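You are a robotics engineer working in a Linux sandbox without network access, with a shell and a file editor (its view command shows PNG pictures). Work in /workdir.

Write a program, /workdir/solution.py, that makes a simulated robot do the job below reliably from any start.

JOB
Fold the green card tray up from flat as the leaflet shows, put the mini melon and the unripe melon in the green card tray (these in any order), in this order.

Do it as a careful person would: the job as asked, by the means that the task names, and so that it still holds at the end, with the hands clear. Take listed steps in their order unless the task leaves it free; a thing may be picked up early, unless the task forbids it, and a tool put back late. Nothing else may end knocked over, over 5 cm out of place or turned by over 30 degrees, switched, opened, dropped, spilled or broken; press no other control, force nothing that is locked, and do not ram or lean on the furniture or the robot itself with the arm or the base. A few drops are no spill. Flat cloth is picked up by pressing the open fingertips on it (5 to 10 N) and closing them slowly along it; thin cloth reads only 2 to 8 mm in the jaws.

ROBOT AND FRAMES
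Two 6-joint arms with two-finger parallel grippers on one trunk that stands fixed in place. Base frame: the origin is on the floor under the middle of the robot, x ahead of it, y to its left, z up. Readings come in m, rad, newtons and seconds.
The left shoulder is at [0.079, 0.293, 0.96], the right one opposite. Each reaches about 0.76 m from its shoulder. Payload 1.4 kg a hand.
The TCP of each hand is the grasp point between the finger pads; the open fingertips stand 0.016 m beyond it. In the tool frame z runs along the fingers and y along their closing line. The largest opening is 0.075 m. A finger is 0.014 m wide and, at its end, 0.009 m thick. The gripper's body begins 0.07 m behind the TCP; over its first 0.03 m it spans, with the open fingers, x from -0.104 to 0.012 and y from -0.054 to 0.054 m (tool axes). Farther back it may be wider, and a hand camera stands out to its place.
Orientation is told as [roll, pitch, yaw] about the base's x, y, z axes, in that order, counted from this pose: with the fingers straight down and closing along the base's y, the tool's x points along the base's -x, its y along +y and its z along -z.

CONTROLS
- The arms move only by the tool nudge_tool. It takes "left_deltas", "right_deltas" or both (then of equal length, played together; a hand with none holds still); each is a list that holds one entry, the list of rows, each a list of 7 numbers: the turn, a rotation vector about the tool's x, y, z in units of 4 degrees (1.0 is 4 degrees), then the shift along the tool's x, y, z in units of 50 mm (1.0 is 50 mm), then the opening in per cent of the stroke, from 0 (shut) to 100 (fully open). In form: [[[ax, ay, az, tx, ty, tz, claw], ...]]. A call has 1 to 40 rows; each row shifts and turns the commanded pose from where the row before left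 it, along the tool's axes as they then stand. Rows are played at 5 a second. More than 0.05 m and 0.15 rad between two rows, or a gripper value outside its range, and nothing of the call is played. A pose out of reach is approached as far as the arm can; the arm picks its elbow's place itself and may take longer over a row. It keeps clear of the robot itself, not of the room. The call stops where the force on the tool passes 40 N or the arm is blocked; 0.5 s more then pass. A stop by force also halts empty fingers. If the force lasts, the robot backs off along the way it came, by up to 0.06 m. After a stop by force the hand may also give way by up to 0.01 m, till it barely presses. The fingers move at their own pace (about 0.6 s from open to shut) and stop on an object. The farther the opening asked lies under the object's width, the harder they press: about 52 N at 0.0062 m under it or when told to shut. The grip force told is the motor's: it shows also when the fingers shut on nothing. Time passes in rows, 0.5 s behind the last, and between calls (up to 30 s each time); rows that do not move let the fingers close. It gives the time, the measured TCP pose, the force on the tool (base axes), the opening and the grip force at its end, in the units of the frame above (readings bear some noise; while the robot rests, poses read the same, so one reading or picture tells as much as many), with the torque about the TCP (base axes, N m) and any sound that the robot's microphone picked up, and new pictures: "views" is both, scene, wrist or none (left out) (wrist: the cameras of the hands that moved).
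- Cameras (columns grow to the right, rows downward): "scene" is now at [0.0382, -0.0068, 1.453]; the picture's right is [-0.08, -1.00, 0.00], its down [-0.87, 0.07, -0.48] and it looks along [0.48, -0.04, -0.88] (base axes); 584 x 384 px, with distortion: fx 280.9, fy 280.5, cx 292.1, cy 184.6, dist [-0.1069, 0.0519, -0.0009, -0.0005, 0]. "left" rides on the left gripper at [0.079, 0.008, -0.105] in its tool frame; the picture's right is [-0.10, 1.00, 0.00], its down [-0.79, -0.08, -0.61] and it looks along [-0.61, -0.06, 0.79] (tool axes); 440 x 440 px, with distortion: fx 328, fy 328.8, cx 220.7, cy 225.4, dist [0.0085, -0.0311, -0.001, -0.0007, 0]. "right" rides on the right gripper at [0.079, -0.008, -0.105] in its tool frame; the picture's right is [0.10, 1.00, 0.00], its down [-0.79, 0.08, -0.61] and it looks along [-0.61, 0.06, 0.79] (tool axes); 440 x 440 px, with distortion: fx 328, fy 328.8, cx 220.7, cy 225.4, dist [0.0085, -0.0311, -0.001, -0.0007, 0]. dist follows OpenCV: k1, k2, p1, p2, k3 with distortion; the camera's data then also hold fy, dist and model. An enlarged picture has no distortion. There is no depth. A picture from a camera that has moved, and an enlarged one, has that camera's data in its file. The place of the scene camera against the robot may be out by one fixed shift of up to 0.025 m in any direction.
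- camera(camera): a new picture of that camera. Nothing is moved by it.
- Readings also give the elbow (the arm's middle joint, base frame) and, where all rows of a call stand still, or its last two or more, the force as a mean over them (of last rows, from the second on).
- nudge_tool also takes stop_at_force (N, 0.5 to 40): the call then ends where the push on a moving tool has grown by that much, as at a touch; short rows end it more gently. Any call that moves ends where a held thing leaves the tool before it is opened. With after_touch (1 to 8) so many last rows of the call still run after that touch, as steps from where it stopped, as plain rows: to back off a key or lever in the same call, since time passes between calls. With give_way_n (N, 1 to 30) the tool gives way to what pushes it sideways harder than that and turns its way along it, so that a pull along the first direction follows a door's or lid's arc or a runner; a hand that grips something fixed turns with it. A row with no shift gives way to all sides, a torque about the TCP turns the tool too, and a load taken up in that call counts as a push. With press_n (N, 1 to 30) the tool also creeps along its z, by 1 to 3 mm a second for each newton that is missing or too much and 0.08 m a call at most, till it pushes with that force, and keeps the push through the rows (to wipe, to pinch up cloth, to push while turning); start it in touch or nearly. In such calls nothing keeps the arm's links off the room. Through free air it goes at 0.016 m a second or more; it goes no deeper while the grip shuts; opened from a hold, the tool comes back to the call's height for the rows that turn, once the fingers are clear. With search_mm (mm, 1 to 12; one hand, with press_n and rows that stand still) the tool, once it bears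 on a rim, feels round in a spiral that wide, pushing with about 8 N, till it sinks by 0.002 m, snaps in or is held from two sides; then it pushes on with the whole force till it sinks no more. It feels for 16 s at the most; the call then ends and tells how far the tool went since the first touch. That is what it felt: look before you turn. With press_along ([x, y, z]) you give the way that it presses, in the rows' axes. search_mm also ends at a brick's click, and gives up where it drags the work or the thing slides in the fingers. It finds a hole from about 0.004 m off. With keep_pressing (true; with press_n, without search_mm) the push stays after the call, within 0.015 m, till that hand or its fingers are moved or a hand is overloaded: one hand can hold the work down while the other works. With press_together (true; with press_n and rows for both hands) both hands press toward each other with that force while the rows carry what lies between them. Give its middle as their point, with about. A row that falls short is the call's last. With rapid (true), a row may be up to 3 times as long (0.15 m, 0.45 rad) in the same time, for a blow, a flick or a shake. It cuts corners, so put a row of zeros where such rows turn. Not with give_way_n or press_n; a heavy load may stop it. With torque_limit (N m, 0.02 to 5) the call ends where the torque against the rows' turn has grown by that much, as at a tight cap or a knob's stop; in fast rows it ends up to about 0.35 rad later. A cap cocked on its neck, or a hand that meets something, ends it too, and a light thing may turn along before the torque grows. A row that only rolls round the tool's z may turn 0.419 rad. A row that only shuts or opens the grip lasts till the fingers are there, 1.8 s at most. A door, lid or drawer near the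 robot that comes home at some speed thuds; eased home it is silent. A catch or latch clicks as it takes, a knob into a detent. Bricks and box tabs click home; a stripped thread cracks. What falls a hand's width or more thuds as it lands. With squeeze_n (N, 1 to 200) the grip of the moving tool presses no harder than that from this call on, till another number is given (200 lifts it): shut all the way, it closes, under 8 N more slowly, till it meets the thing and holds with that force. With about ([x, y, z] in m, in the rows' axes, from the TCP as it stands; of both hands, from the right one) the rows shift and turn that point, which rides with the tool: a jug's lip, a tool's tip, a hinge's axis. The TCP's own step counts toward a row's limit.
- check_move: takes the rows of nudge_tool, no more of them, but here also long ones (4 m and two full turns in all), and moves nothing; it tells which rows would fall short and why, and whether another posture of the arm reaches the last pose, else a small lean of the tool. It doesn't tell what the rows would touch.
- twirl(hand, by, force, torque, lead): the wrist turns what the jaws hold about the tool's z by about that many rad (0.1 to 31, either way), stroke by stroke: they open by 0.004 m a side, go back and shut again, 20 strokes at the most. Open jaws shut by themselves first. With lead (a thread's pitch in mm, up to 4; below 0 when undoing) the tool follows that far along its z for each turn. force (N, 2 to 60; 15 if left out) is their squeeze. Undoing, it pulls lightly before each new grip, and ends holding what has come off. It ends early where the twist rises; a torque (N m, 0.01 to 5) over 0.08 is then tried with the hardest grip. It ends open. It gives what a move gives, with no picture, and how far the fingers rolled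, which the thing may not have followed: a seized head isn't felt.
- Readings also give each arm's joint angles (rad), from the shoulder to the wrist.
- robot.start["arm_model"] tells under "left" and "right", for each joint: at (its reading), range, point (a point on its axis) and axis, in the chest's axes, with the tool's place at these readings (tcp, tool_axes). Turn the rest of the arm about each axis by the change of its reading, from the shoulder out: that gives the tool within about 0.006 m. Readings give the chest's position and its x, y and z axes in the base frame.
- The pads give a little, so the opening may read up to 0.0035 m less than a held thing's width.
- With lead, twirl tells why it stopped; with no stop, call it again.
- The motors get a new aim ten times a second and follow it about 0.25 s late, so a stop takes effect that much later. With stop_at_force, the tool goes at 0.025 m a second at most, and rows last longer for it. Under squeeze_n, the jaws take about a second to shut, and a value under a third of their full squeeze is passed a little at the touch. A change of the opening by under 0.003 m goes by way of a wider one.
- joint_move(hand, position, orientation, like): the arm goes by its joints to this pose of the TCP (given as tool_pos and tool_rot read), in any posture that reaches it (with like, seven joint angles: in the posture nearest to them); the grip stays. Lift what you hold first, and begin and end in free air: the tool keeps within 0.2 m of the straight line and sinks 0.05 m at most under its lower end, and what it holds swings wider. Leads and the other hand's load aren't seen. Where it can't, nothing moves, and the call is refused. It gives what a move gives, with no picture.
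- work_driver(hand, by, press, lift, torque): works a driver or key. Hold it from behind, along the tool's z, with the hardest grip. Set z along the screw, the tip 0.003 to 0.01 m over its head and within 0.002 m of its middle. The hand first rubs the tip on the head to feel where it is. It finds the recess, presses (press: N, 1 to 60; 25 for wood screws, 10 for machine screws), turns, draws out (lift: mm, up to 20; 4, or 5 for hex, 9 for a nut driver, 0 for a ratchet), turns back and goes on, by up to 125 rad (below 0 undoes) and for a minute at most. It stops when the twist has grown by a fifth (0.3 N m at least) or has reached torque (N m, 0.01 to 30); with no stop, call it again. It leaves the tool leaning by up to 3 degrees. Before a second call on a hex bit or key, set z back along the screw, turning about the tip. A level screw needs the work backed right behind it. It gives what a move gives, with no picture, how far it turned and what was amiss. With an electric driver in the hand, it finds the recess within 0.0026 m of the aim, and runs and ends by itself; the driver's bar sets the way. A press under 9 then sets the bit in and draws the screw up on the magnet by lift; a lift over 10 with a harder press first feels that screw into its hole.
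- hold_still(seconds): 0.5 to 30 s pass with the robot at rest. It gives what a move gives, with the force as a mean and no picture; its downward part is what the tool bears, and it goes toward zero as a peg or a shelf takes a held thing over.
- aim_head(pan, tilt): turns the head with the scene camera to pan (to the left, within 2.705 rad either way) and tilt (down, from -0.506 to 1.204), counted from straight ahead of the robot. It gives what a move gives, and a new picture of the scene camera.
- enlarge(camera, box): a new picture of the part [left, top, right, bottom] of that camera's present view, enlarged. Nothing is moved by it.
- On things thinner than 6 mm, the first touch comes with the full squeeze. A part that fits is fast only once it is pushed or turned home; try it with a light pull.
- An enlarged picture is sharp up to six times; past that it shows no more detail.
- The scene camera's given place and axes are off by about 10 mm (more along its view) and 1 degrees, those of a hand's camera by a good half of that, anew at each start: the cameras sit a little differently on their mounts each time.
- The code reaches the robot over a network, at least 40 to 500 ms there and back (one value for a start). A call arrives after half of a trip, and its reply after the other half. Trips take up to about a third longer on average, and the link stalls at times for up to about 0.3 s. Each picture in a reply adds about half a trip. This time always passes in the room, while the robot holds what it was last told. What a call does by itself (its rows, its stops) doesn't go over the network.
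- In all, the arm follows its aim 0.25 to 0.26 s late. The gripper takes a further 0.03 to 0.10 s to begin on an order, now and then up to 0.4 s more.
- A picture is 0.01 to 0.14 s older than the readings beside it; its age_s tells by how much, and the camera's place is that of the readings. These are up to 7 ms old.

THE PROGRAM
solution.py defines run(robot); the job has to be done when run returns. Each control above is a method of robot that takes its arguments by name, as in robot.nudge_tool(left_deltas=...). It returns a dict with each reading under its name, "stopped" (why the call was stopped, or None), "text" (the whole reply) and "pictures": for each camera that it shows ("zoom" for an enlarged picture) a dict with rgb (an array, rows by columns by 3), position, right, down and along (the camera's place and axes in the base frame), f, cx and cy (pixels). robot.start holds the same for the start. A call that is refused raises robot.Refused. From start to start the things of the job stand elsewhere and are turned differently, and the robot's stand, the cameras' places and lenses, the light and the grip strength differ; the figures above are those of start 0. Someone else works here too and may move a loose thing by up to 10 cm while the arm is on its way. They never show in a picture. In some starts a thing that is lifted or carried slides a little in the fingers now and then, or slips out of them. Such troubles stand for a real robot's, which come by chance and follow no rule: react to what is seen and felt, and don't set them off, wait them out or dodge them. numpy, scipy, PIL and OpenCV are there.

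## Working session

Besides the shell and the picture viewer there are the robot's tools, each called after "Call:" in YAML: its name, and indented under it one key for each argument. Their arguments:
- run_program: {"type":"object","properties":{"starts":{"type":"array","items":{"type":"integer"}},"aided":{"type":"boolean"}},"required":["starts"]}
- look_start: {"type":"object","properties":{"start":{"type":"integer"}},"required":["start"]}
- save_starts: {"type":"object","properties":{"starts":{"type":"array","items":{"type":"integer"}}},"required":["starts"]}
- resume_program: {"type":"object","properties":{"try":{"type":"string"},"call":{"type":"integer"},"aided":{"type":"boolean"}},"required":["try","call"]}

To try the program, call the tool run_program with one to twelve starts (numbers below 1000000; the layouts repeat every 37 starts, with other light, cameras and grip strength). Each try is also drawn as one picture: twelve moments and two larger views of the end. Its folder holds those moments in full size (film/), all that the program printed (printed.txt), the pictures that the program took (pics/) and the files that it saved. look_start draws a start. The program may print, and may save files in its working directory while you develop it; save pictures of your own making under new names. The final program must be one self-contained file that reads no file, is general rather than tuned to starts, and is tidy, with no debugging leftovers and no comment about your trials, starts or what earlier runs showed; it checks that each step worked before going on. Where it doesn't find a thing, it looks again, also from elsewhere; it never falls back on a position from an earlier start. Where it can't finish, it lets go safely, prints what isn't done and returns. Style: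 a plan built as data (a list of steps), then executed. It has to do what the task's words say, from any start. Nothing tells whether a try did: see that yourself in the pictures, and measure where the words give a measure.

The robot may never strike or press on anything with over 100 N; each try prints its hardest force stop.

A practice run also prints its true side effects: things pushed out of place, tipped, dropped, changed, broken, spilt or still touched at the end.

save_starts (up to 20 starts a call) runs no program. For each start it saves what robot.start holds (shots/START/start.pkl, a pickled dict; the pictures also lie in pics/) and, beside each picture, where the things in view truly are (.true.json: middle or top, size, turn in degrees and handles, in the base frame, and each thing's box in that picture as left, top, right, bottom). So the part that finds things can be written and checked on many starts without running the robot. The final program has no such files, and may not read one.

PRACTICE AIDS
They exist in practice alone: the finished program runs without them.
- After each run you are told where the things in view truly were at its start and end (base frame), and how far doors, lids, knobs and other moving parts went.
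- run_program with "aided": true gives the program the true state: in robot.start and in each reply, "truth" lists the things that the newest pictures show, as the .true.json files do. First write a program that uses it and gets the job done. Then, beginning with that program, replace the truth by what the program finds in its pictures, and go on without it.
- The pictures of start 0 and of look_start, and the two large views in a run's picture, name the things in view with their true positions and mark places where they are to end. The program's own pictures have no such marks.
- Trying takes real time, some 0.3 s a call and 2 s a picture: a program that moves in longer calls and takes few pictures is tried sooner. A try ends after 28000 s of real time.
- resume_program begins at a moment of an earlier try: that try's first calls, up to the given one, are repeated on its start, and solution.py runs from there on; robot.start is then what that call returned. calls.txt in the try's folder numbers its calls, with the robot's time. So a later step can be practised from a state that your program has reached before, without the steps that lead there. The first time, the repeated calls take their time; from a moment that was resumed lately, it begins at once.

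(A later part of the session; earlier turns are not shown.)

Call:
run_program:
  starts: [346,347,312,313,314,315,316,317,318,319,320,321]

```text
start 346: the program ran to its end; ended at 2343 s after 1049 calls; force stops 1, the hardest at 46 N; side effects: none; picture: runs/061_start346/film.png
truly, at the start (base frame, m): green card tray middle [0.297, 0.147, 0.741], turned -58.0 degrees; mini melon middle [0.548, -0.157, 0.772], turned -2.0 degrees; green card tray inside top [0.301, 0.149, 0.743], turned -58.0 degrees; unripe melon middle [0.553, -0.058, 0.772], turned 178.0 degrees; leaflet middle [0.479, 0.338, 0.873], turned -45.0 degrees; green card tray back wall middle [0.382, 0.201, 0.741], turned to 0.0 degrees (shut 90.0, open 0.0); green card tray left back ear middle [0.3, 0.328, 0.741], turned to 0.0 degrees (shut 90.0, open 0.0); green card tray right back ear middle [0.462, 0.073, 0.741], turned to 0.0 degrees (shut 90.0, open 0.0); green card tray left outer wall middle [0.214, 0.278, 0.741], turned to 0.0 degrees (shut 90.0, open 0.0); green card tray right outer wall middle [0.38, 0.016, 0.741], turned to 0.0 degrees (shut 90.0, open 0.0); green card tray front wall middle [0.212, 0.093, 0.741], turned to 0.0 degrees (shut 90.0, open 0.0); green card tray left wall top middle [0.196, 0.308, 0.741], turned to 0.0 degrees (shut 90.0, open 0.0); green card tray right wall top middle [0.399, -0.013, 0.741], turned to 0.0 degrees (shut 90.0, open 0.0); green card tray left inner wall middle [0.177, 0.337, 0.741], turned to 0.0 degrees (shut 90.0, open 0.0); green card tray right inner wall middle [0.417, -0.042, 0.741], turned to 0.0 degrees (shut 90.0, open 0.0); green card tray right front ear middle [0.294, -0.034, 0.741], turned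 to 0.0 degrees (shut 90.0, open 0.0)
truly, at the end (base frame, m): green card tray middle [0.391, -0.018, 0.741], turned -73.0 degrees; mini melon middle [0.389, 0.032, 0.77], turned -11.0 degrees; green card tray inside top [0.395, -0.017, 0.743], turned -73.0 degrees; unripe melon middle [0.409, -0.057, 0.77], turned 120.0 degrees; green card tray right inner wall middle [0.447, -0.197, 0.791], turned to 49.5 degrees (shut 90.0, open 0.0); leaflet middle [0.501, 0.349, 0.873], turned -51.0 degrees; green card tray right front ear middle [0.389, -0.146, 0.774], turned to 86.9 degrees (shut 90.0, open 0.0); green card tray right wall top middle [0.447, -0.197, 0.758], turned to 31.7 degrees (shut 90.0, open 0.0); green card tray right outer wall middle [0.437, -0.165, 0.749], turned to 13.0 degrees (shut 90.0, open 0.0); green card tray right back ear middle [0.465, -0.12, 0.774], turned to 91.7 degrees (shut 90.0, open 0.0); green card tray front wall middle [0.323, -0.04, 0.773], turned to 86.1 degrees (shut 90.0, open 0.0); green card tray left wall top middle [0.355, 0.096, 0.804], turned to 93.4 degrees (shut 90.0, open 0.0); green card tray left back ear middle [0.394, 0.108, 0.774], turned to 89.6 degrees (shut 90.0, open 0.0); green card tray left outer wall middle [0.354, 0.099, 0.773], turned to 89.5 degrees (shut 90.0, open 0.0); green card tray back wall middle [0.459, 0.003, 0.773], turned to 85.3 degrees (shut 90.0, open 0.0); melon rest middle [0.558, -0.107, 0.744], turned -6.0 degrees
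truly, parts that move: green card tray back wall turns from 90 (shut) to 0 (open) degrees: 0 at the start, 0 to 146.3 on the way, 85.3 at the end; green card tray left back ear turns from 90 (shut) to 0 (open) degrees: 0 at the start, -27.7 to 160.5 on the way, 89.6 at the end; green card tray right back ear turns from 90 (shut) to 0 (open) degrees: 0 at the start, -27.7 to 157.8 on the way, 91.7 at the end; green card tray left outer wall turns from 90 (shut) to 0 (open) degrees: 0 at the start, -0.1 to 90.4 on the way, 89.5 at the end; green card tray right outer wall turns from 90 (shut) to 0 (open) degrees: 0 at the start, -0.2 to 80.3 on the way, 13 at the end; green card tray front wall turns from 90 (shut) to 0 (open) degrees: 0 at the start, 0 to 143.8 on the way, 86.1 at the end; green card tray left wall top turns from 90 (shut) to 0 (open) degrees: 0 at the start, -1.6 to 98.1 on the way, 93.4 at the end; green card tray right wall top turns from 90 (shut) to 0 (open) degrees: 0 at the start, -1.5 to 96.4 on the way, 31.7 at the end

start 347: the program ran to its end; ended at 1121 s after 532 calls; force stops 0; side effects: none; picture: runs/061_start347/film.png
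truly, at the start (base frame, m): green card tray middle [0.303, 0.242, 0.741], turned -56.0 degrees; mini melon middle [0.719, -0.007, 0.772], turned -29.0 degrees; green card tray inside top [0.306, 0.244, 0.743], turned -56.0 degrees; unripe melon middle [0.769, 0.079, 0.772], turned 151.0 degrees; green card tray back wall middle [0.386, 0.299, 0.741], turned to 0.0 degrees (shut 90.0, open 0.0); leaflet middle [0.539, 0.374, 0.873], turned -47.0 degrees; green card tray left back ear middle [0.3, 0.423, 0.741], turned to 0.0 degrees (shut 90.0, open 0.0); green card tray left outer wall middle [0.216, 0.37, 0.741], turned to 0.0 degrees (shut 90.0, open 0.0); green card tray left wall top middle [0.196, 0.399, 0.741], turned to 0.0 degrees (shut 90.0, open 0.0); green card tray right back ear middle [0.47, 0.173, 0.741], turned to 0.0 degrees (shut 90.0, open 0.0); green card tray front wall middle [0.22, 0.185, 0.741], turned to 0.0 degrees (shut 90.0, open 0.0); green card tray right outer wall middle [0.391, 0.114, 0.741], turned to 0.0 degrees (shut 90.0, open 0.0); green card tray left inner wall middle [0.177, 0.427, 0.741], turned to 0.0 degrees (shut 90.0, open 0.0); green card tray right wall top middle [0.41, 0.085, 0.741], turned to 0.0 degrees (shut 90.0, open 0.0); green card tray right front ear middle [0.306, 0.061, 0.741], turned to 0.0 degrees (shut 90.0, open 0.0); green card tray right inner wall middle [0.43, 0.057, 0.741], turned to 0.0 degrees (shut 90.0, open 0.0)
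truly, at the end (base frame, m): green card tray middle [0.358, 0.104, 0.741], turned -86.0 degrees; mini melon middle [0.363, 0.03, 0.77], turned 82.0 degrees; green card tray inside top [0.362, 0.104, 0.743], turned -86.0 degrees; unripe melon middle [0.358, 0.147, 0.77], turned -78.0 degrees; green card tray left wall top middle [0.35, 0.224, 0.804], turned to 93.3 degrees (shut 90.0, open 0.0); leaflet middle [0.563, 0.387, 0.873], turned -41.0 degrees; green card tray left outer wall middle [0.35, 0.227, 0.773], turned to 89.6 degrees (shut 90.0, open 0.0); green card tray left front ear middle [0.312, 0.221, 0.772], turned to 89.6 degrees (shut 90.0, open 0.0); green card tray left inner wall middle [0.35, 0.22, 0.773], turned to 86.0 degrees (shut 90.0, open 0.0); green card tray right wall top middle [0.367, -0.016, 0.805], turned to 86.0 degrees (shut 90.0, open 0.0); green card tray right outer wall middle [0.367, -0.019, 0.773], turned to 89.6 degrees (shut 90.0, open 0.0); green card tray right front ear middle [0.328, -0.019, 0.772], turned to 89.6 degrees (shut 90.0, open 0.0); green card tray right inner wall middle [0.366, -0.012, 0.774], turned to 93.4 degrees (shut 90.0, open 0.0); green card tray front wall middle [0.289, 0.099, 0.773], turned to 89.0 degrees (shut 90.0, open 0.0); green card tray back wall middle [0.428, 0.109, 0.773], turned to 88.6 degrees (shut 90.0, open 0.0)
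truly, parts that move: green card tray back wall turns from 90 (shut) to 0 (open) degrees: 0 at the start, 0 to 153.2 on the way, 88.6 at the end; green card tray left back ear turns from 90 (shut) to 0 (open) degrees: 0 at the start, -52.3 to 163.3 on the way, 89.6 at the end; green card tray left outer wall turns from 90 (shut) to 0 (open) degrees: 0 at the start, -0.5 to 90.4 on the way, 89.6 at the end; green card tray left wall top turns from 90 (shut) to 0 (open) degrees: 0 at the start, -1.5 to 99.4 on the way, 93.3 at the end; green card tray right back ear turns from 90 (shut) to 0 (open) degrees: 0 at the start, -52.3 to 154.9 on the way, 89.6 at the end; green card tray front wall turns from 90 (shut) to 0 (open) degrees: 0 at the start, 0 to 149.5 on the way, 89 at the end; green card tray right outer wall turns from 90 (shut) to 0 (open) degrees: 0 at the start, 0 to 90.5 on the way, 89.6 at the end; green card tray left inner wall turns from 90 (shut) to 0 (open) degrees: 0 at the start, -1.1 to 110.3 on the way, 86 at the end

start 312: the program ran to its end; ended at 1034 s after 489 calls; force stops 0; side effects: none; picture: runs/061_start312/film.png
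truly, at the start (base frame, m): green card tray middle [0.316, 0.059, 0.742], turned -63.0 degrees; mini melon middle [0.622, -0.049, 0.773], turned 117.0 degrees; green card tray inside top [0.319, 0.061, 0.743], turned -63.0 degrees; unripe melon middle [0.533, -0.093, 0.773], turned -63.0 degrees; green card tray front wall middle [0.225, 0.014, 0.741], turned to 0.0 degrees (shut 90.0, open 0.0); green card tray left outer wall middle [0.246, 0.198, 0.742], turned to -0.0 degrees (shut 90.0, open 0.0); green card tray left front ear middle [0.159, 0.15, 0.741], turned to 0.0 degrees (shut 90.0, open 0.0); green card tray left wall top middle [0.231, 0.229, 0.742], turned to -0.0 degrees (shut 90.0, open 0.0); green card tray back wall middle [0.406, 0.104, 0.742], turned to -0.0 degrees (shut 90.0, open 0.0); green card tray left back ear middle [0.337, 0.239, 0.742], turned to 0.0 degrees (shut 90.0, open 0.0); green card tray left inner wall middle [0.215, 0.26, 0.742], turned to -0.0 degrees (shut 90.0, open 0.0); green card tray right outer wall middle [0.385, -0.079, 0.742], turned to -0.0 degrees (shut 90.0, open 0.0); green card tray right front ear middle [0.294, -0.12, 0.741], turned to -0.0 degrees (shut 90.0, open 0.0); green card tray right back ear middle [0.472, -0.031, 0.741], turned to -0.0 degrees (shut 90.0, open 0.0); green card tray right wall top middle [0.4, -0.111, 0.742], turned to -0.0 degrees (shut 90.0, open 0.0); green card tray right inner wall middle [0.416, -0.141, 0.742], turned to -0.0 degrees (shut 90.0, open 0.0)
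truly, at the end (base frame, m): green card tray middle [0.408, 0.0, 0.741], turned -96.0 degrees; mini melon middle [0.419, 0.07, 0.77], turned 84.0 degrees; green card tray inside top [0.412, -0.001, 0.743], turned -96.0 degrees; unripe melon middle [0.411, -0.051, 0.77], turned 83.0 degrees; leaflet middle [0.486, 0.476, 0.873], turned -41.0 degrees; green card tray right wall top middle [0.395, -0.12, 0.804], turned to 91.3 degrees (shut 90.0, open 0.0); green card tray right front ear middle [0.356, -0.115, 0.773], turned to 89.6 degrees (shut 90.0, open 0.0); green card tray right outer wall middle [0.395, -0.123, 0.773], turned to 89.6 degrees (shut 90.0, open 0.0); green card tray right inner wall middle [0.396, -0.116, 0.773], turned to 88.0 degrees (shut 90.0, open 0.0); green card tray right back ear middle [0.432, -0.124, 0.771], turned to 89.6 degrees (shut 90.0, open 0.0); green card tray left wall top middle [0.421, 0.119, 0.804], turned to 93.9 degrees (shut 90.0, open 0.0); green card tray left front ear middle [0.382, 0.124, 0.773], turned to 89.6 degrees (shut 90.0, open 0.0); green card tray front wall middle [0.338, 0.007, 0.773], turned to 87.5 degrees (shut 90.0, open 0.0); green card tray left outer wall middle [0.422, 0.123, 0.773], turned to 89.6 degrees (shut 90.0, open 0.0); green card tray left inner wall middle [0.421, 0.116, 0.773], turned to 85.4 degrees (shut 90.0, open 0.0); green card tray back wall middle [0.476, -0.007, 0.773], turned to 91.0 degrees (shut 90.0, open 0.0)
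truly, parts that move: green card tray front wall turns from 90 (shut) to 0 (open) degrees: 0 at the start, 0 to 147.4 on the way, 87.5 at the end; green card tray left outer wall turns from 90 (shut) to 0 (open) degrees: -0 at the start, -0 to 90.4 on the way, 89.6 at the end; green card tray left front ear turns from 90 (shut) to 0 (open) degrees: 0 at the start, -29.7 to 151.1 on the way, 89.6 at the end; green card tray left wall top turns from 90 (shut) to 0 (open) degrees: -0 at the start, -0.1 to 99.1 on the way, 93.9 at the end; green card tray back wall turns from 90 (shut) to 0 (open) degrees: -0 at the start, -0 to 154.5 on the way, 91 at the end; green card tray left back ear turns from 90 (shut) to 0 (open) degrees: 0 at the start, -57 to 158.5 on the way, 89.6 at the end; green card tray left inner wall turns from 90 (shut) to 0 (open) degrees: -0 at the start, -1.5 to 110 on the way, 85.4 at the end; green card tray right outer wall turns from 90 (shut) to 0 (open) degrees: -0 at the start, -0 to 90.5 on the way, 89.6 at the end

start 313: the program ran to its end; ended at 1109 s after 542 calls; force stops 0; side effects: none; picture: runs/061_start313/film.png
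truly, at the start (base frame, m): green card tray middle [0.363, 0.018, 0.741], turned -58.0 degrees; mini melon middle [0.769, -0.203, 0.772], turned 69.0 degrees; green card tray inside top [0.366, 0.02, 0.743], turned -58.0 degrees; unripe melon middle [0.677, -0.166, 0.772], turned -111.0 degrees; green card tray left inner wall middle [0.243, 0.207, 0.741], turned to 0.0 degrees (shut 90.0, open 0.0); green card tray left wall top middle [0.261, 0.178, 0.741], turned to 0.0 degrees (shut 90.0, open 0.0); green card tray left outer wall middle [0.28, 0.149, 0.741], turned to 0.0 degrees (shut 90.0, open 0.0); green card tray left back ear middle [0.366, 0.199, 0.741], turned to 0.0 degrees (shut 90.0, open 0.0); green card tray left front ear middle [0.198, 0.092, 0.741], turned to 0.0 degrees (shut 90.0, open 0.0); green card tray back wall middle [0.448, 0.072, 0.741], turned to 0.0 degrees (shut 90.0, open 0.0); green card tray front wall middle [0.278, -0.036, 0.741], turned to 0.0 degrees (shut 90.0, open 0.0); leaflet middle [0.591, 0.29, 0.873], turned -60.0 degrees; green card tray right front ear middle [0.36, -0.163, 0.741], turned to 0.0 degrees (shut 90.0, open 0.0)
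truly, at the end (base frame, m): green card tray middle [0.396, 0.082, 0.741], turned -79.0 degrees; mini melon middle [0.4, 0.029, 0.769], turned 96.0 degrees; green card tray inside top [0.4, 0.083, 0.743], turned -79.0 degrees; unripe melon middle [0.385, 0.136, 0.77], turned -136.0 degrees; green card tray left wall top middle [0.374, 0.2, 0.805], turned to 90.2 degrees (shut 90.0, open 0.0); green card tray right wall top middle [0.418, -0.036, 0.804], turned to 93.4 degrees (shut 90.0, open 0.0); green card tray left outer wall middle [0.374, 0.203, 0.773], turned to 89.6 degrees (shut 90.0, open 0.0); green card tray left front ear middle [0.336, 0.193, 0.773], turned to 89.6 degrees (shut 90.0, open 0.0); green card tray left inner wall middle [0.375, 0.196, 0.773], turned to 89.2 degrees (shut 90.0, open 0.0); green card tray right outer wall middle [0.419, -0.039, 0.773], turned to 89.6 degrees (shut 90.0, open 0.0); leaflet middle [0.591, 0.29, 0.873], turned -60.0 degrees; green card tray right inner wall middle [0.418, -0.032, 0.773], turned to 85.9 degrees (shut 90.0, open 0.0)
truly, parts that move: green card tray left inner wall turns from 90 (shut) to 0 (open) degrees: 0 at the start, -0.4 to 109.7 on the way, 89.2 at the end; green card tray left wall top turns from 90 (shut) to 0 (open) degrees: 0 at the start, 0 to 98.8 on the way, 90.2 at the end; green card tray left outer wall turns from 90 (shut) to 0 (open) degrees: 0 at the start, 0 to 90.5 on the way, 89.6 at the end; green card tray left back ear turns from 90 (shut) to 0 (open) degrees: 0 at the start, -57.7 to 164.2 on the way, 89.9 at the end; green card tray left front ear turns from 90 (shut) to 0 (open) degrees: 0 at the start, -24.6 to 154.7 on the way, 89.6 at the end; green card tray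 back wall turns from 90 (shut) to 0 (open) degrees: 0 at the start, 0 to 154.7 on the way, 90.9 at the end; green card tray front wall turns from 90 (shut) to 0 (open) degrees: 0 at the start, 0 to 145.3 on the way, 87.7 at the end; green card tray right front ear turns from 90 (shut) to 0 (open) degrees: 0 at the start, -18.6 to 162.7 on the way, 89.6 at the end

start 314: the program ran to its end; ended at 1234 s after 584 calls; force stops 0; side effects: none; picture: runs/061_start314/film.png
truly, at the start (base frame, m): green card tray middle [0.357, 0.153, 0.741], turned -55.0 degrees; mini melon middle [0.756, -0.081, 0.772], turned -177.0 degrees; green card tray inside top [0.36, 0.155, 0.743], turned -55.0 degrees; unripe melon middle [0.76, -0.18, 0.772], turned 3.0 degrees; green card tray back wall middle [0.439, 0.211, 0.741], turned to 0.0 degrees (shut 90.0, open 0.0); green card tray left back ear middle [0.35, 0.334, 0.741], turned to 0.0 degrees (shut 90.0, open 0.0); green card tray left outer wall middle [0.267, 0.279, 0.741], turned to 0.0 degrees (shut 90.0, open 0.0); green card tray left wall top middle [0.247, 0.308, 0.741], turned to 0.0 degrees (shut 90.0, open 0.0); green card tray front wall middle [0.275, 0.095, 0.741], turned to 0.0 degrees (shut 90.0, open 0.0); green card tray left inner wall middle [0.227, 0.336, 0.741], turned to 0.0 degrees (shut 90.0, open 0.0); green card tray left front ear middle [0.188, 0.219, 0.741], turned to 0.0 degrees (shut 90.0, open 0.0); green card tray right back ear middle [0.525, 0.087, 0.741], turned to 0.0 degrees (shut 90.0, open 0.0); green card tray right outer wall middle [0.446, 0.027, 0.741], turned to 0.0 degrees (shut 90.0, open 0.0); green card tray right wall top middle [0.467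, -0.002, 0.741], turned to 0.0 degrees (shut 90.0, open 0.0); green card tray right front ear middle [0.363, -0.028, 0.741], turned to 0.0 degrees (shut 90.0, open 0.0); leaflet middle [0.575, 0.472, 0.873], turned -43.0 degrees
truly, at the end (base frame, m): green card tray middle [0.424, 0.088, 0.741], turned -87.0 degrees; mini melon middle [0.42, 0.03, 0.77], turned -85.0 degrees; green card tray inside top [0.428, 0.088, 0.743], turned -87.0 degrees; unripe melon middle [0.406, 0.134, 0.77], turned 18.0 degrees; green card tray left wall top middle [0.418, 0.208, 0.804], turned to 91.7 degrees (shut 90.0, open 0.0); leaflet middle [0.575, 0.472, 0.873], turned -43.0 degrees; green card tray left outer wall middle [0.418, 0.211, 0.773], turned to 89.6 degrees (shut 90.0, open 0.0); green card tray left inner wall middle [0.418, 0.204, 0.773], turned to 87.6 degrees (shut 90.0, open 0.0); green card tray right wall top middle [0.429, -0.032, 0.804], turned to 94.0 degrees (shut 90.0, open 0.0); green card tray right front ear middle [0.392, -0.034, 0.771], turned to 89.6 degrees (shut 90.0, open 0.0); green card tray right outer wall middle [0.43, -0.035, 0.773], turned to 89.6 degrees (shut 90.0, open 0.0); green card tray right inner wall middle [0.429, -0.028, 0.773], turned to 85.3 degrees (shut 90.0, open 0.0); green card tray front wall middle [0.355, 0.085, 0.773], turned to 91.2 degrees (shut 90.0, open 0.0)
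truly, parts that move: green card tray back wall turns from 90 (shut) to 0 (open) degrees: 0 at the start, 0 to 159.6 on the way, 91.1 at the end; green card tray left back ear turns from 90 (shut) to 0 (open) degrees: 0 at the start, -73.6 to 166.4 on the way, 89.6 at the end; green card tray left outer wall turns from 90 (shut) to 0 (open) degrees: 0 at the start, -0.5 to 90.5 on the way, 89.6 at the end; green card tray left wall top turns from 90 (shut) to 0 (open) degrees: 0 at the start, -0.8 to 98.9 on the way, 91.7 at the end; green card tray front wall turns from 90 (shut) to 0 (open) degrees: 0 at the start, 0 to 153.8 on the way, 91.2 at the end; green card tray left inner wall turns from 90 (shut) to 0 (open) degrees: 0 at the start, -0.4 to 109.9 on the way, 87.6 at the end; green card tray left front ear turns from 90 (shut) to 0 (open) degrees: 0 at the start, -54.6 to 156.5 on the way, 89.6 at the end; green card tray right back ear turns from 90 (shut) to 0 (open) degrees: 0 at the start, -73.6 to 153.7 on the way, 89.6 at the end

start 315: the program ran to its end; ended at 1533 s after 722 calls; force stops 0; side effects: none; picture: runs/061_start315/film.png
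truly, at the start (base frame, m): green card tray middle [0.516, 0.258, 0.741], turned -112.0 degrees; mini melon middle [0.597, -0.21, 0.772], turned 38.0 degrees; green card tray inside top [0.52, 0.257, 0.743], turned -112.0 degrees; unripe melon middle [0.538, -0.131, 0.772], turned -142.0 degrees; green card tray right inner wall middle [0.434, 0.05, 0.741], turned to 0.0 degrees (shut 90.0, open 0.0); green card tray right wall top middle [0.446, 0.082, 0.741], turned to 0.0 degrees (shut 90.0, open 0.0); green card tray right front ear middle [0.368, 0.154, 0.741], turned to 0.0 degrees (shut 90.0, open 0.0); green card tray right outer wall middle [0.459, 0.114, 0.741], turned to 0.0 degrees (shut 90.0, open 0.0); green card tray left front ear middle [0.479, 0.435, 0.741], turned to 0.0 degrees (shut 90.0, open 0.0); green card tray right back ear middle [0.553, 0.081, 0.741], turned to 0.0 degrees (shut 90.0, open 0.0); melon rest middle [0.567, -0.171, 0.744], turned 38.0 degrees; green card tray front wall middle [0.422, 0.295, 0.741], turned to 0.0 degrees (shut 90.0, open 0.0); green card tray left outer wall middle [0.573, 0.402, 0.741], turned to 0.0 degrees (shut 90.0, open 0.0); green card tray left wall top middle [0.586, 0.435, 0.741], turned to 0.0 degrees (shut 90.0, open 0.0)
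truly, at the end (base frame, m): green card tray middle [0.419, 0.061, 0.741], turned -99.0 degrees; mini melon middle [0.429, 0.11, 0.77], turned 44.0 degrees; green card tray inside top [0.423, 0.06, 0.743], turned -99.0 degrees; unripe melon middle [0.409, 0.002, 0.77], turned -96.0 degrees; green card tray right wall top middle [0.399, -0.058, 0.804], turned to 93.1 degrees (shut 90.0, open 0.0); green card tray left wall top middle [0.438, 0.179, 0.804], turned to 93.9 degrees (shut 90.0, open 0.0); green card tray right outer wall middle [0.399, -0.061, 0.773], turned to 89.6 degrees (shut 90.0, open 0.0); green card tray right inner wall middle [0.4, -0.054, 0.773], turned to 86.3 degrees (shut 90.0, open 0.0); green card tray left outer wall middle [0.439, 0.182, 0.773], turned to 89.6 degrees (shut 90.0, open 0.0); green card tray left inner wall middle [0.437, 0.175, 0.773], turned to 85.5 degrees (shut 90.0, open 0.0); melon rest middle [0.567, -0.171, 0.744], turned 38.0 degrees
truly, parts that move: green card tray right inner wall turns from 90 (shut) to 0 (open) degrees: 0 at the start, -0.4 to 110.5 on the way, 86.3 at the end; green card tray right wall top turns from 90 (shut) to 0 (open) degrees: 0 at the start, -0.7 to 98.9 on the way, 93.1 at the end; green card tray right front ear turns from 90 (shut) to 0 (open) degrees: 0 at the start, -54.7 to 145.4 on the way, 89.6 at the end; green card tray right outer wall turns from 90 (shut) to 0 (open) degrees: 0 at the start, 0 to 90.4 on the way, 89.6 at the end; green card tray left front ear turns from 90 (shut) to 0 (open) degrees: 0 at the start, -54.7 to 152.1 on the way, 89.6 at the end; green card tray right back ear turns from 90 (shut) to 0 (open) degrees: 0 at the start, -70.1 to 155.5 on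 the way, 89.6 at the end; green card tray front wall turns from 90 (shut) to 0 (open) degrees: 0 at the start, 0 to 153.8 on the way, 91.2 at the end; green card tray left outer wall turns from 90 (shut) to 0 (open) degrees: 0 at the start, -1.4 to 90.4 on the way, 89.6 at the end

start 316: the program ran to its end; ended at 1133 s after 580 calls; force stops 0; side effects: none; picture: runs/061_start316/film.png
truly, at the start (base frame, m): green card tray middle [0.383, 0.185, 0.741], turned -40.0 degrees; mini melon middle [0.698, -0.182, 0.772], turned 89.0 degrees; green card tray inside top [0.386, 0.188, 0.743], turned -40.0 degrees; unripe melon middle [0.599, -0.179, 0.772], turned -91.0 degrees; green card tray front wall middle [0.319, 0.108, 0.741], turned to 0.0 degrees (shut 90.0, open 0.0); green card tray left front ear middle [0.204, 0.207, 0.741], turned to 0.0 degrees (shut 90.0, open 0.0); green card tray left outer wall middle [0.265, 0.285, 0.741], turned to 0.0 degrees (shut 90.0, open 0.0); green card tray left wall top middle [0.238, 0.308, 0.741], turned to 0.0 degrees (shut 90.0, open 0.0); green card tray back wall middle [0.448, 0.262, 0.741], turned to 0.0 degrees (shut 90.0, open 0.0); green card tray right front ear middle [0.435, 0.012, 0.741], turned to 0.0 degrees (shut 90.0, open 0.0); green card tray left inner wall middle [0.212, 0.33, 0.741], turned to 0.0 degrees (shut 90.0, open 0.0); green card tray left back ear middle [0.332, 0.358, 0.741], turned to 0.0 degrees (shut 90.0, open 0.0); green card tray right outer wall middle [0.502, 0.085, 0.741], turned to 0.0 degrees (shut 90.0, open 0.0); green card tray right wall top middle [0.529, 0.063, 0.741], turned to 0.0 degrees (shut 90.0, open 0.0); green card tray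 right back ear middle [0.563, 0.164, 0.741], turned to 0.0 degrees (shut 90.0, open 0.0); green card tray right inner wall middle [0.555, 0.041, 0.741], turned to 0.0 degrees (shut 90.0, open 0.0)
truly, at the end (base frame, m): green card tray middle [0.393, 0.106, 0.741], turned -84.0 degrees; mini melon middle [0.386, 0.162, 0.77], turned -78.0 degrees; unripe melon middle [0.4, 0.062, 0.77], turned 100.0 degrees; green card tray left wall top middle [0.381, 0.226, 0.804], turned to 92.8 degrees (shut 90.0, open 0.0); green card tray left front ear middle [0.342, 0.222, 0.773], turned to 89.6 degrees (shut 90.0, open 0.0); green card tray left outer wall middle [0.38, 0.229, 0.773], turned to 89.6 degrees (shut 90.0, open 0.0); green card tray left inner wall middle [0.381, 0.222, 0.773], turned to 86.5 degrees (shut 90.0, open 0.0); green card tray left back ear middle [0.42, 0.23, 0.773], turned to 89.6 degrees (shut 90.0, open 0.0); green card tray right wall top middle [0.406, -0.013, 0.804], turned to 93.6 degrees (shut 90.0, open 0.0); leaflet middle [0.612, 0.326, 0.873], turned -54.0 degrees; green card tray right outer wall middle [0.406, -0.017, 0.773], turned to 89.6 degrees (shut 90.0, open 0.0); green card tray right inner wall middle [0.405, -0.01, 0.773], turned to 85.8 degrees (shut 90.0, open 0.0); green card tray front wall middle [0.324, 0.099, 0.773], turned to 88.4 degrees (shut 90.0, open 0.0); green card tray back wall middle [0.463, 0.113, 0.773], turned to 87.7 degrees (shut 90.0, open 0.0)
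truly, parts that move: green card tray front wall turns from 90 (shut) to 0 (open) degrees: 0 at the start, 0 to 148.6 on the way, 88.4 at the end; green card tray left front ear turns from 90 (shut) to 0 (open) degrees: 0 at the start, -35 to 156.4 on the way, 89.6 at the end; green card tray left outer wall turns from 90 (shut) to 0 (open) degrees: 0 at the start, -1.7 to 90.5 on the way, 89.6 at the end; green card tray left wall top turns from 90 (shut) to 0 (open) degrees: 0 at the start, -0.7 to 99.5 on the way, 92.8 at the end; green card tray back wall turns from 90 (shut) to 0 (open) degrees: 0 at the start, 0 to 153.1 on the way, 87.7 at the end; green card tray right front ear turns from 90 (shut) to 0 (open) degrees: 0 at the start, -32.4 to 152.6 on the way, 89.6 at the end; green card tray left inner wall turns from 90 (shut) to 0 (open) degrees: 0 at the start, -0.4 to 109 on the way, 86.5 at the end; green card tray left back ear turns from 90 (shut) to 0 (open) degrees: 0 at the start, -52.2 to 160.5 on the way, 89.6 at the end

start 317: the program ran to its end; ended at 936 s after 475 calls; force stops 0; side effects: none; picture: runs/061_start317/film.png
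truly, at the start (base frame, m): green card tray middle [0.41, 0.066, 0.741], turned -60.0 degrees; mini melon middle [0.679, -0.071, 0.772], turned -18.0 degrees; green card tray inside top [0.413, 0.068, 0.743], turned -60.0 degrees; unripe melon middle [0.712, 0.023, 0.772], turned 162.0 degrees; green card tray left outer wall middle [0.331, 0.2, 0.741], turned to 0.0 degrees (shut 90.0, open 0.0); green card tray left wall top middle [0.314, 0.23, 0.741], turned to 0.0 degrees (shut 90.0, open 0.0); green card tray left back ear middle [0.419, 0.246, 0.741], turned to 0.0 degrees (shut 90.0, open 0.0); green card tray left inner wall middle [0.297, 0.259, 0.741], turned to 0.0 degrees (shut 90.0, open 0.0); green card tray left front ear middle [0.248, 0.146, 0.741], turned to 0.0 degrees (shut 90.0, open 0.0); leaflet middle [0.526, 0.331, 0.873], turned -36.0 degrees; green card tray back wall middle [0.497, 0.116, 0.741], turned to 0.0 degrees (shut 90.0, open 0.0); green card tray front wall middle [0.323, 0.015, 0.741], turned to 0.0 degrees (shut 90.0, open 0.0); green card tray right outer wall middle [0.488, -0.068, 0.741], turned to 0.0 degrees (shut 90.0, open 0.0); green card tray right back ear middle [0.571, -0.015, 0.741], turned to 0.0 degrees (shut 90.0, open 0.0); green card tray right front ear middle [0.4, -0.115, 0.741], turned to 0.0 degrees (shut 90.0, open 0.0); green card tray right wall top middle [0.505, -0.098, 0.741], turned to 0.0 degrees (shut 90.0, open 0.0)
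truly, at the end (base frame, m): green card tray middle [0.368, -0.001, 0.741], turned -93.0 degrees; mini melon middle [0.371, -0.073, 0.77], turned 77.0 degrees; green card tray inside top [0.372, -0.001, 0.743], turned -93.0 degrees; unripe melon middle [0.379, 0.061, 0.77], turned 67.0 degrees; green card tray right wall top middle [0.361, -0.121, 0.804], turned to 92.0 degrees (shut 90.0, open 0.0); leaflet middle [0.526, 0.331, 0.873], turned -36.0 degrees; green card tray right outer wall middle [0.361, -0.125, 0.773], turned to 89.6 degrees (shut 90.0, open 0.0); green card tray right front ear middle [0.323, -0.119, 0.772], turned to 89.6 degrees (shut 90.0, open 0.0); green card tray right inner wall middle [0.362, -0.117, 0.773], turned to 87.4 degrees (shut 90.0, open 0.0); green card tray right back ear middle [0.401, -0.123, 0.773], turned to 89.6 degrees (shut 90.0, open 0.0); green card tray left wall top middle [0.375, 0.119, 0.804], turned to 94.0 degrees (shut 90.0, open 0.0); green card tray left front ear middle [0.337, 0.121, 0.772], turned to 89.6 degrees (shut 90.0, open 0.0); green card tray front wall middle [0.299, 0.003, 0.773], turned to 88.8 degrees (shut 90.0, open 0.0); green card tray left outer wall middle [0.376, 0.122, 0.773], turned to 89.6 degrees (shut 90.0, open 0.0); green card tray back wall middle [0.439, -0.005, 0.773], turned to 87.2 degrees (shut 90.0, open 0.0); green card tray left inner wall middle [0.375, 0.115, 0.773], turned to 85.4 degrees (shut 90.0, open 0.0)
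truly, parts that move: green card tray left outer wall turns from 90 (shut) to 0 (open) degrees: 0 at the start, -0.3 to 90.4 on the way, 89.6 at the end; green card tray left wall top turns from 90 (shut) to 0 (open) degrees: 0 at the start, -1.5 to 98.9 on the way, 94 at the end; green card tray left back ear turns from 90 (shut) to 0 (open) degrees: 0 at the start, -27.1 to 164.4 on the way, 89.6 at the end; green card tray left inner wall turns from 90 (shut) to 0 (open) degrees: 0 at the start, -1 to 111.3 on the way, 85.4 at the end; green card tray left front ear turns from 90 (shut) to 0 (open) degrees: 0 at the start, -37.5 to 149 on the way, 89.6 at the end; green card tray back wall turns from 90 (shut) to 0 (open) degrees: 0 at the start, 0 to 146.2 on the way, 87.2 at the end; green card tray front wall turns from 90 (shut) to 0 (open) degrees: 0 at the start, 0 to 149.2 on the way, 88.8 at the end; green card tray right outer wall turns from 90 (shut) to 0 (open) degrees: 0 at the start, 0 to 90.5 on the way, 89.6 at the end

start 318: the program ran to its end; ended at 1047 s after 505 calls; force stops 0; side effects: none; picture: runs/061_start318/film.png
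truly, at the start (base frame, m): green card tray middle [0.344, 0.055, 0.741], turned -61.0 degrees; mini melon middle [0.706, -0.117, 0.772], turned 166.0 degrees; green card tray inside top [0.348, 0.057, 0.743], turned -61.0 degrees; unripe melon middle [0.681, -0.213, 0.772], turned -14.0 degrees; green card tray front wall middle [0.256, 0.007, 0.741], turned to 0.0 degrees (shut 90.0, open 0.0); green card tray left outer wall middle [0.27, 0.191, 0.741], turned to 0.0 degrees (shut 90.0, open 0.0); green card tray back wall middle [0.433, 0.104, 0.741], turned to 0.0 degrees (shut 90.0, open 0.0); green card tray left front ear middle [0.185, 0.14, 0.741], turned to 0.0 degrees (shut 90.0, open 0.0); green card tray left wall top middle [0.253, 0.222, 0.741], turned to 0.0 degrees (shut 90.0, open 0.0); green card tray left back ear middle [0.358, 0.236, 0.741], turned to 0.0 degrees (shut 90.0, open 0.0); green card tray left inner wall middle [0.236, 0.252, 0.741], turned to 0.0 degrees (shut 90.0, open 0.0); green card tray right outer wall middle [0.419, -0.08, 0.741], turned to 0.0 degrees (shut 90.0, open 0.0); green card tray right front ear middle [0.33, -0.125, 0.741], turned to 0.0 degrees (shut 90.0, open 0.0); green card tray right back ear middle [0.504, -0.029, 0.741], turned to 0.0 degrees (shut 90.0, open 0.0); green card tray right wall top middle [0.436, -0.111, 0.741], turned to 0.0 degrees (shut 90.0, open 0.0); green card tray right inner wall middle [0.453, -0.141, 0.741], turned to 0.0 degrees (shut 90.0, open 0.0)
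truly, at the end (base frame, m): green card tray middle [0.36, -0.012, 0.741], turned -62.0 degrees; mini melon middle [0.382, -0.059, 0.77], turned -98.0 degrees; green card tray inside top [0.363, -0.01, 0.743], turned -62.0 degrees; unripe melon middle [0.335, 0.028, 0.77], turned 50.0 degrees; leaflet middle [0.503, 0.378, 0.873], turned -55.0 degrees; green card tray right wall top middle [0.416, -0.118, 0.805], turned to 87.8 degrees (shut 90.0, open 0.0); green card tray right front ear middle [0.382, -0.136, 0.773], turned to 89.7 degrees (shut 90.0, open 0.0); green card tray right outer wall middle [0.418, -0.12, 0.773], turned to 89.6 degrees (shut 90.0, open 0.0); green card tray right inner wall middle [0.414, -0.114, 0.774], turned to 91.6 degrees (shut 90.0, open 0.0); green card tray front wall middle [0.298, -0.045, 0.773], turned to 88.1 degrees (shut 90.0, open 0.0); green card tray left wall top middle [0.303, 0.095, 0.804], turned to 92.3 degrees (shut 90.0, open 0.0); green card tray left outer wall middle [0.301, 0.097, 0.773], turned to 89.6 degrees (shut 90.0, open 0.0); green card tray back wall middle [0.42, 0.021, 0.773], turned to 91.0 degrees (shut 90.0, open 0.0); green card tray left inner wall middle [0.305, 0.091, 0.773], turned to 87.1 degrees (shut 90.0, open 0.0)
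truly, parts that move: green card tray front wall turns from 90 (shut) to 0 (open) degrees: 0 at the start, 0 to 151.6 on the way, 88.1 at the end; green card tray left outer wall turns from 90 (shut) to 0 (open) degrees: 0 at the start, -0.2 to 90.4 on the way, 89.6 at the end; green card tray back wall turns from 90 (shut) to 0 (open) degrees: 0 at the start, 0 to 156.5 on the way, 91 at the end; green card tray left front ear turns from 90 (shut) to 0 (open) degrees: 0 at the start, -46.7 to 155.4 on the way, 89.6 at the end; green card tray left wall top turns from 90 (shut) to 0 (open) degrees: 0 at the start, -1.7 to 98.6 on the way, 92.3 at the end; green card tray left back ear turns from 90 (shut) to 0 (open) degrees: 0 at the start, -63.6 to 160.1 on the way, 89.6 at the end; green card tray left inner wall turns from 90 (shut) to 0 (open) degrees: 0 at the start, -1.2 to 109.3 on the way, 87.1 at the end; green card tray right outer wall turns from 90 (shut) to 0 (open) degrees: 0 at the start, 0 to 90.6 on the way, 89.6 at the end

start 319: the program ran to its end; ended at 1111 s after 497 calls; force stops 0; side effects: none; picture: runs/061_start319/film.png
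truly, at the start (base frame, m): green card tray middle [0.335, 0.077, 0.741], turned -44.0 degrees; mini melon middle [0.681, -0.195, 0.772], turned 66.0 degrees; green card tray inside top [0.338, 0.08, 0.743], turned -44.0 degrees; unripe melon middle [0.592, -0.153, 0.772], turned -114.0 degrees; green card tray back wall middle [0.406, 0.149, 0.741], turned to 0.0 degrees (shut 90.0, open 0.0); green card tray left back ear middle [0.297, 0.254, 0.741], turned to 0.0 degrees (shut 90.0, open 0.0); green card tray left outer wall middle [0.224, 0.186, 0.741], turned to 0.0 degrees (shut 90.0, open 0.0); green card tray left wall top middle [0.2, 0.211, 0.741], turned to 0.0 degrees (shut 90.0, open 0.0); green card tray front wall middle [0.265, 0.006, 0.741], turned to 0.0 degrees (shut 90.0, open 0.0); green card tray right back ear middle [0.512, 0.042, 0.741], turned to 0.0 degrees (shut 90.0, open 0.0); green card tray left inner wall middle [0.175, 0.235, 0.741], turned to 0.0 degrees (shut 90.0, open 0.0); green card tray right outer wall middle [0.446, -0.031, 0.741], turned to 0.0 degrees (shut 90.0, open 0.0); leaflet middle [0.623, 0.298, 0.873], turned -66.0 degrees; green card tray right wall top middle [0.47, -0.056, 0.741], turned to 0.0 degrees (shut 90.0, open 0.0); green card tray right front ear middle [0.373, -0.099, 0.741], turned to 0.0 degrees (shut 90.0, open 0.0); green card tray right inner wall middle [0.495, -0.08, 0.741], turned to 0.0 degrees (shut 90.0, open 0.0)
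truly, at the end (base frame, m): green card tray middle [0.386, 0.098, 0.741], turned -95.0 degrees; mini melon middle [0.387, 0.151, 0.77], turned 30.0 degrees; green card tray inside top [0.39, 0.098, 0.743], turned -95.0 degrees; unripe melon middle [0.378, 0.038, 0.77], turned -74.0 degrees; green card tray left wall top middle [0.397, 0.218, 0.805], turned to 90.1 degrees (shut 90.0, open 0.0); green card tray left outer wall middle [0.397, 0.221, 0.773], turned to 89.6 degrees (shut 90.0, open 0.0); green card tray left inner wall middle [0.397, 0.214, 0.773], turned to 89.3 degrees (shut 90.0, open 0.0); green card tray right wall top middle [0.375, -0.022, 0.804], turned to 92.7 degrees (shut 90.0, open 0.0); green card tray right outer wall middle [0.374, -0.025, 0.773], turned to 89.6 degrees (shut 90.0, open 0.0); green card tray right front ear middle [0.337, -0.018, 0.771], turned to 89.6 degrees (shut 90.0, open 0.0); green card tray right inner wall middle [0.375, -0.018, 0.773], turned to 86.6 degrees (shut 90.0, open 0.0); green card tray right back ear middle [0.412, -0.025, 0.772], turned to 89.6 degrees (shut 90.0, open 0.0); leaflet middle [0.623, 0.298, 0.873], turned -66.0 degrees; green card tray front wall middle [0.318, 0.104, 0.773], turned to 91.2 degrees (shut 90.0, open 0.0)
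truly, parts that move: green card tray back wall turns from 90 (shut) to 0 (open) degrees: 0 at the start, 0 to 151.3 on the way, 89.7 at the end; green card tray left back ear turns from 90 (shut) to 0 (open) degrees: 0 at the start, -45.7 to 161.9 on the way, 89.6 at the end; green card tray left outer wall turns from 90 (shut) to 0 (open) degrees: 0 at the start, 0 to 90.5 on the way, 89.6 at the end; green card tray left wall top turns from 90 (shut) to 0 (open) degrees: 0 at the start, -0.8 to 98.8 on the way, 90.1 at the end; green card tray front wall turns from 90 (shut) to 0 (open) degrees: 0 at the start, 0 to 157.7 on the way, 91.2 at the end; green card tray right back ear turns from 90 (shut) to 0 (open) degrees: 0 at the start, -45.7 to 154.4 on the way, 89.6 at the end; green card tray left inner wall turns from 90 (shut) to 0 (open) degrees: 0 at the start, -0.4 to 110 on the way, 89.3 at the end; green card tray right outer wall turns from 90 (shut) to 0 (open) degrees: 0 at the start, 0 to 90.5 on the way, 89.6 at the end

start 320: the program ran to its end; ended at 1047 s after 511 calls; force stops 0; side effects: none; picture: runs/061_start320/film.png
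truly, at the start (base frame, m): green card tray middle [0.369, 0.105, 0.741], turned -47.0 degrees; mini melon middle [0.743, -0.227, 0.772], turned 70.0 degrees; green card tray inside top [0.371, 0.107, 0.743], turned -47.0 degrees; unripe melon middle [0.65, -0.192, 0.772], turned -110.0 degrees; green card tray left outer wall middle [0.263, 0.218, 0.741], turned to 0.0 degrees (shut 90.0, open 0.0); green card tray front wall middle [0.295, 0.036, 0.741], turned to 0.0 degrees (shut 90.0, open 0.0); green card tray left front ear middle [0.193, 0.148, 0.741], turned to 0.0 degrees (shut 90.0, open 0.0); green card tray left wall top middle [0.239, 0.244, 0.741], turned to 0.0 degrees (shut 90.0, open 0.0); green card tray back wall middle [0.442, 0.173, 0.741], turned to 0.0 degrees (shut 90.0, open 0.0); green card tray left back ear middle [0.339, 0.283, 0.741], turned to 0.0 degrees (shut 90.0, open 0.0); green card tray left inner wall middle [0.216, 0.269, 0.741], turned to 0.0 degrees (shut 90.0, open 0.0); leaflet middle [0.539, 0.312, 0.873], turned -48.0 degrees; green card tray right outer wall middle [0.474, -0.009, 0.741], turned to 0.0 degrees (shut 90.0, open 0.0); green card tray right front ear middle [0.398, -0.074, 0.741], turned to 0.0 degrees (shut 90.0, open 0.0); green card tray right back ear middle [0.544, 0.061, 0.741], turned to 0.0 degrees (shut 90.0, open 0.0); green card tray right wall top middle [0.498, -0.035, 0.741], turned to 0.0 degrees (shut 90.0, open 0.0)
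truly, at the end (base frame, m): green card tray middle [0.337, 0.002, 0.741], turned -75.0 degrees; mini melon middle [0.355, -0.05, 0.77], turned 86.0 degrees; green card tray inside top [0.341, 0.003, 0.743], turned -75.0 degrees; unripe melon middle [0.323, 0.056, 0.77], turned -83.0 degrees; green card tray right wall top middle [0.369, -0.114, 0.804], turned to 94.1 degrees (shut 90.0, open 0.0); green card tray right outer wall middle [0.369, -0.118, 0.773], turned to 89.6 degrees (shut 90.0, open 0.0); green card tray right inner wall middle [0.368, -0.111, 0.773], turned to 85.2 degrees (shut 90.0, open 0.0); leaflet middle [0.543, 0.317, 0.873], turned -47.0 degrees; green card tray left wall top middle [0.306, 0.118, 0.805], turned to 89.2 degrees (shut 90.0, open 0.0); green card tray front wall middle [0.27, -0.016, 0.773], turned to 89.7 degrees (shut 90.0, open 0.0); green card tray left outer wall middle [0.305, 0.121, 0.773], turned to 89.6 degrees (shut 90.0, open 0.0); green card tray left inner wall middle [0.307, 0.114, 0.774], turned to 90.2 degrees (shut 90.0, open 0.0); green card tray back wall middle [0.404, 0.02, 0.773], turned to 89.4 degrees (shut 90.0, open 0.0)
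truly, parts that move: green card tray left outer wall turns from 90 (shut) to 0 (open) degrees: 0 at the start, -5.1 to 90.4 on the way, 89.6 at the end; green card tray front wall turns from 90 (shut) to 0 (open) degrees: 0 at the start, 0 to 150.9 on the way, 89.7 at the end; green card tray left front ear turns from 90 (shut) to 0 (open) degrees: 0 at the start, -44.4 to 153.2 on the way, 89.6 at the end; green card tray left wall top turns from 90 (shut) to 0 (open) degrees: 0 at the start, -0.9 to 99.4 on the way, 89.2 at the end; green card tray back wall turns from 90 (shut) to 0 (open) degrees: 0 at the start, 0 to 156.3 on the way, 89.4 at the end; green card tray left back ear turns from 90 (shut) to 0 (open) degrees: 0 at the start, -62.8 to 159.1 on the way, 89.6 at the end; green card tray left inner wall turns from 90 (shut) to 0 (open) degrees: 0 at the start, -0.5 to 109.3 on the way, 90.2 at the end; green card tray right outer wall turns from 90 (shut) to 0 (open) degrees: 0 at the start, -0.1 to 90.6 on the way, 89.6 at the end

start 321: the program ran to its end; ended at 1147 s after 576 calls; force stops 0; side effects: none; picture: runs/061_start321/film.png
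truly, at the start (base frame, m): green card tray middle [0.274, 0.144, 0.741], turned -77.0 degrees; mini melon middle [0.675, -0.143, 0.772], turned -8.0 degrees; green card tray inside top [0.278, 0.145, 0.743], turned -77.0 degrees; unripe melon middle [0.69, -0.045, 0.772], turned 172.0 degrees; green card tray back wall middle [0.372, 0.167, 0.741], turned to 0.0 degrees (shut 90.0, open 0.0); green card tray left back ear middle [0.336, 0.314, 0.741], turned to 0.0 degrees (shut 90.0, open 0.0); green card tray left outer wall middle [0.238, 0.295, 0.741], turned to 0.0 degrees (shut 90.0, open 0.0); green card tray left wall top middle [0.23, 0.329, 0.741], turned to 0.0 degrees (shut 90.0, open 0.0); green card tray left inner wall middle [0.222, 0.362, 0.741], turned to 0.0 degrees (shut 90.0, open 0.0); green card tray front wall middle [0.176, 0.121, 0.741], turned to 0.0 degrees (shut 90.0, open 0.0); leaflet middle [0.555, 0.335, 0.873], turned -58.0 degrees; green card tray right back ear middle [0.405, 0.02, 0.741], turned to 0.0 degrees (shut 90.0, open 0.0); green card tray right outer wall middle [0.31, -0.007, 0.741], turned to 0.0 degrees (shut 90.0, open 0.0); green card tray right wall top middle [0.318, -0.041, 0.741], turned to 0.0 degrees (shut 90.0, open 0.0); green card tray right front ear middle [0.212, -0.026, 0.741], turned to 0.0 degrees (shut 90.0, open 0.0); green card tray right inner wall middle [0.326, -0.074, 0.741], turned to 0.0 degrees (shut 90.0, open 0.0)
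truly, at the end (base frame, m): green card tray middle [0.4, -0.025, 0.741], turned -85.0 degrees; mini melon middle [0.401, 0.018, 0.77], turned 36.0 degrees; green card tray inside top [0.404, -0.024, 0.743], turned -85.0 degrees; unripe melon middle [0.402, -0.098, 0.77], turned -102.0 degrees; green card tray right wall top middle [0.41, -0.145, 0.805], turned to 88.9 degrees (shut 90.0, open 0.0); green card tray right outer wall middle [0.41, -0.148, 0.773], turned to 89.6 degrees (shut 90.0, open 0.0); green card tray right inner wall middle [0.41, -0.141, 0.774], turned to 90.5 degrees (shut 90.0, open 0.0); leaflet middle [0.555, 0.335, 0.873], turned -58.0 degrees; green card tray front wall middle [0.332, -0.03, 0.773], turned to 91.1 degrees (shut 90.0, open 0.0); green card tray back wall middle [0.469, -0.019, 0.773], turned to 90.7 degrees (shut 90.0, open 0.0); green card tray left wall top middle [0.391, 0.095, 0.804], turned to 92.9 degrees (shut 90.0, open 0.0)
truly, parts that move: green card tray back wall turns from 90 (shut) to 0 (open) degrees: 0 at the start, 0 to 152.7 on the way, 90.7 at the end; green card tray left back ear turns from 90 (shut) to 0 (open) degrees: 0 at the start, -50.7 to 158.2 on the way, 89.8 at the end; green card tray left outer wall turns from 90 (shut) to 0 (open) degrees: 0 at the start, -0.2 to 90.4 on the way, 89.6 at the end; green card tray left wall top turns from 90 (shut) to 0 (open) degrees: 0 at the start, -0.1 to 99.1 on the way, 92.9 at the end; green card tray left inner wall turns from 90 (shut) to 0 (open) degrees: 0 at the start, -1.4 to 109.8 on the way, 86.4 at the end; green card tray front wall turns from 90 (shut) to 0 (open) degrees: 0 at the start, 0 to 158.3 on the way, 91.1 at the end; green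 card tray right back ear turns from 90 (shut) to 0 (open) degrees: 0 at the start, -50.7 to 156.7 on the way, 89.9 at the end; green card tray right outer wall turns from 90 (shut) to 0 (open) degrees: 0 at the start, 0 to 90.5 on the way, 89.6 at the end
```

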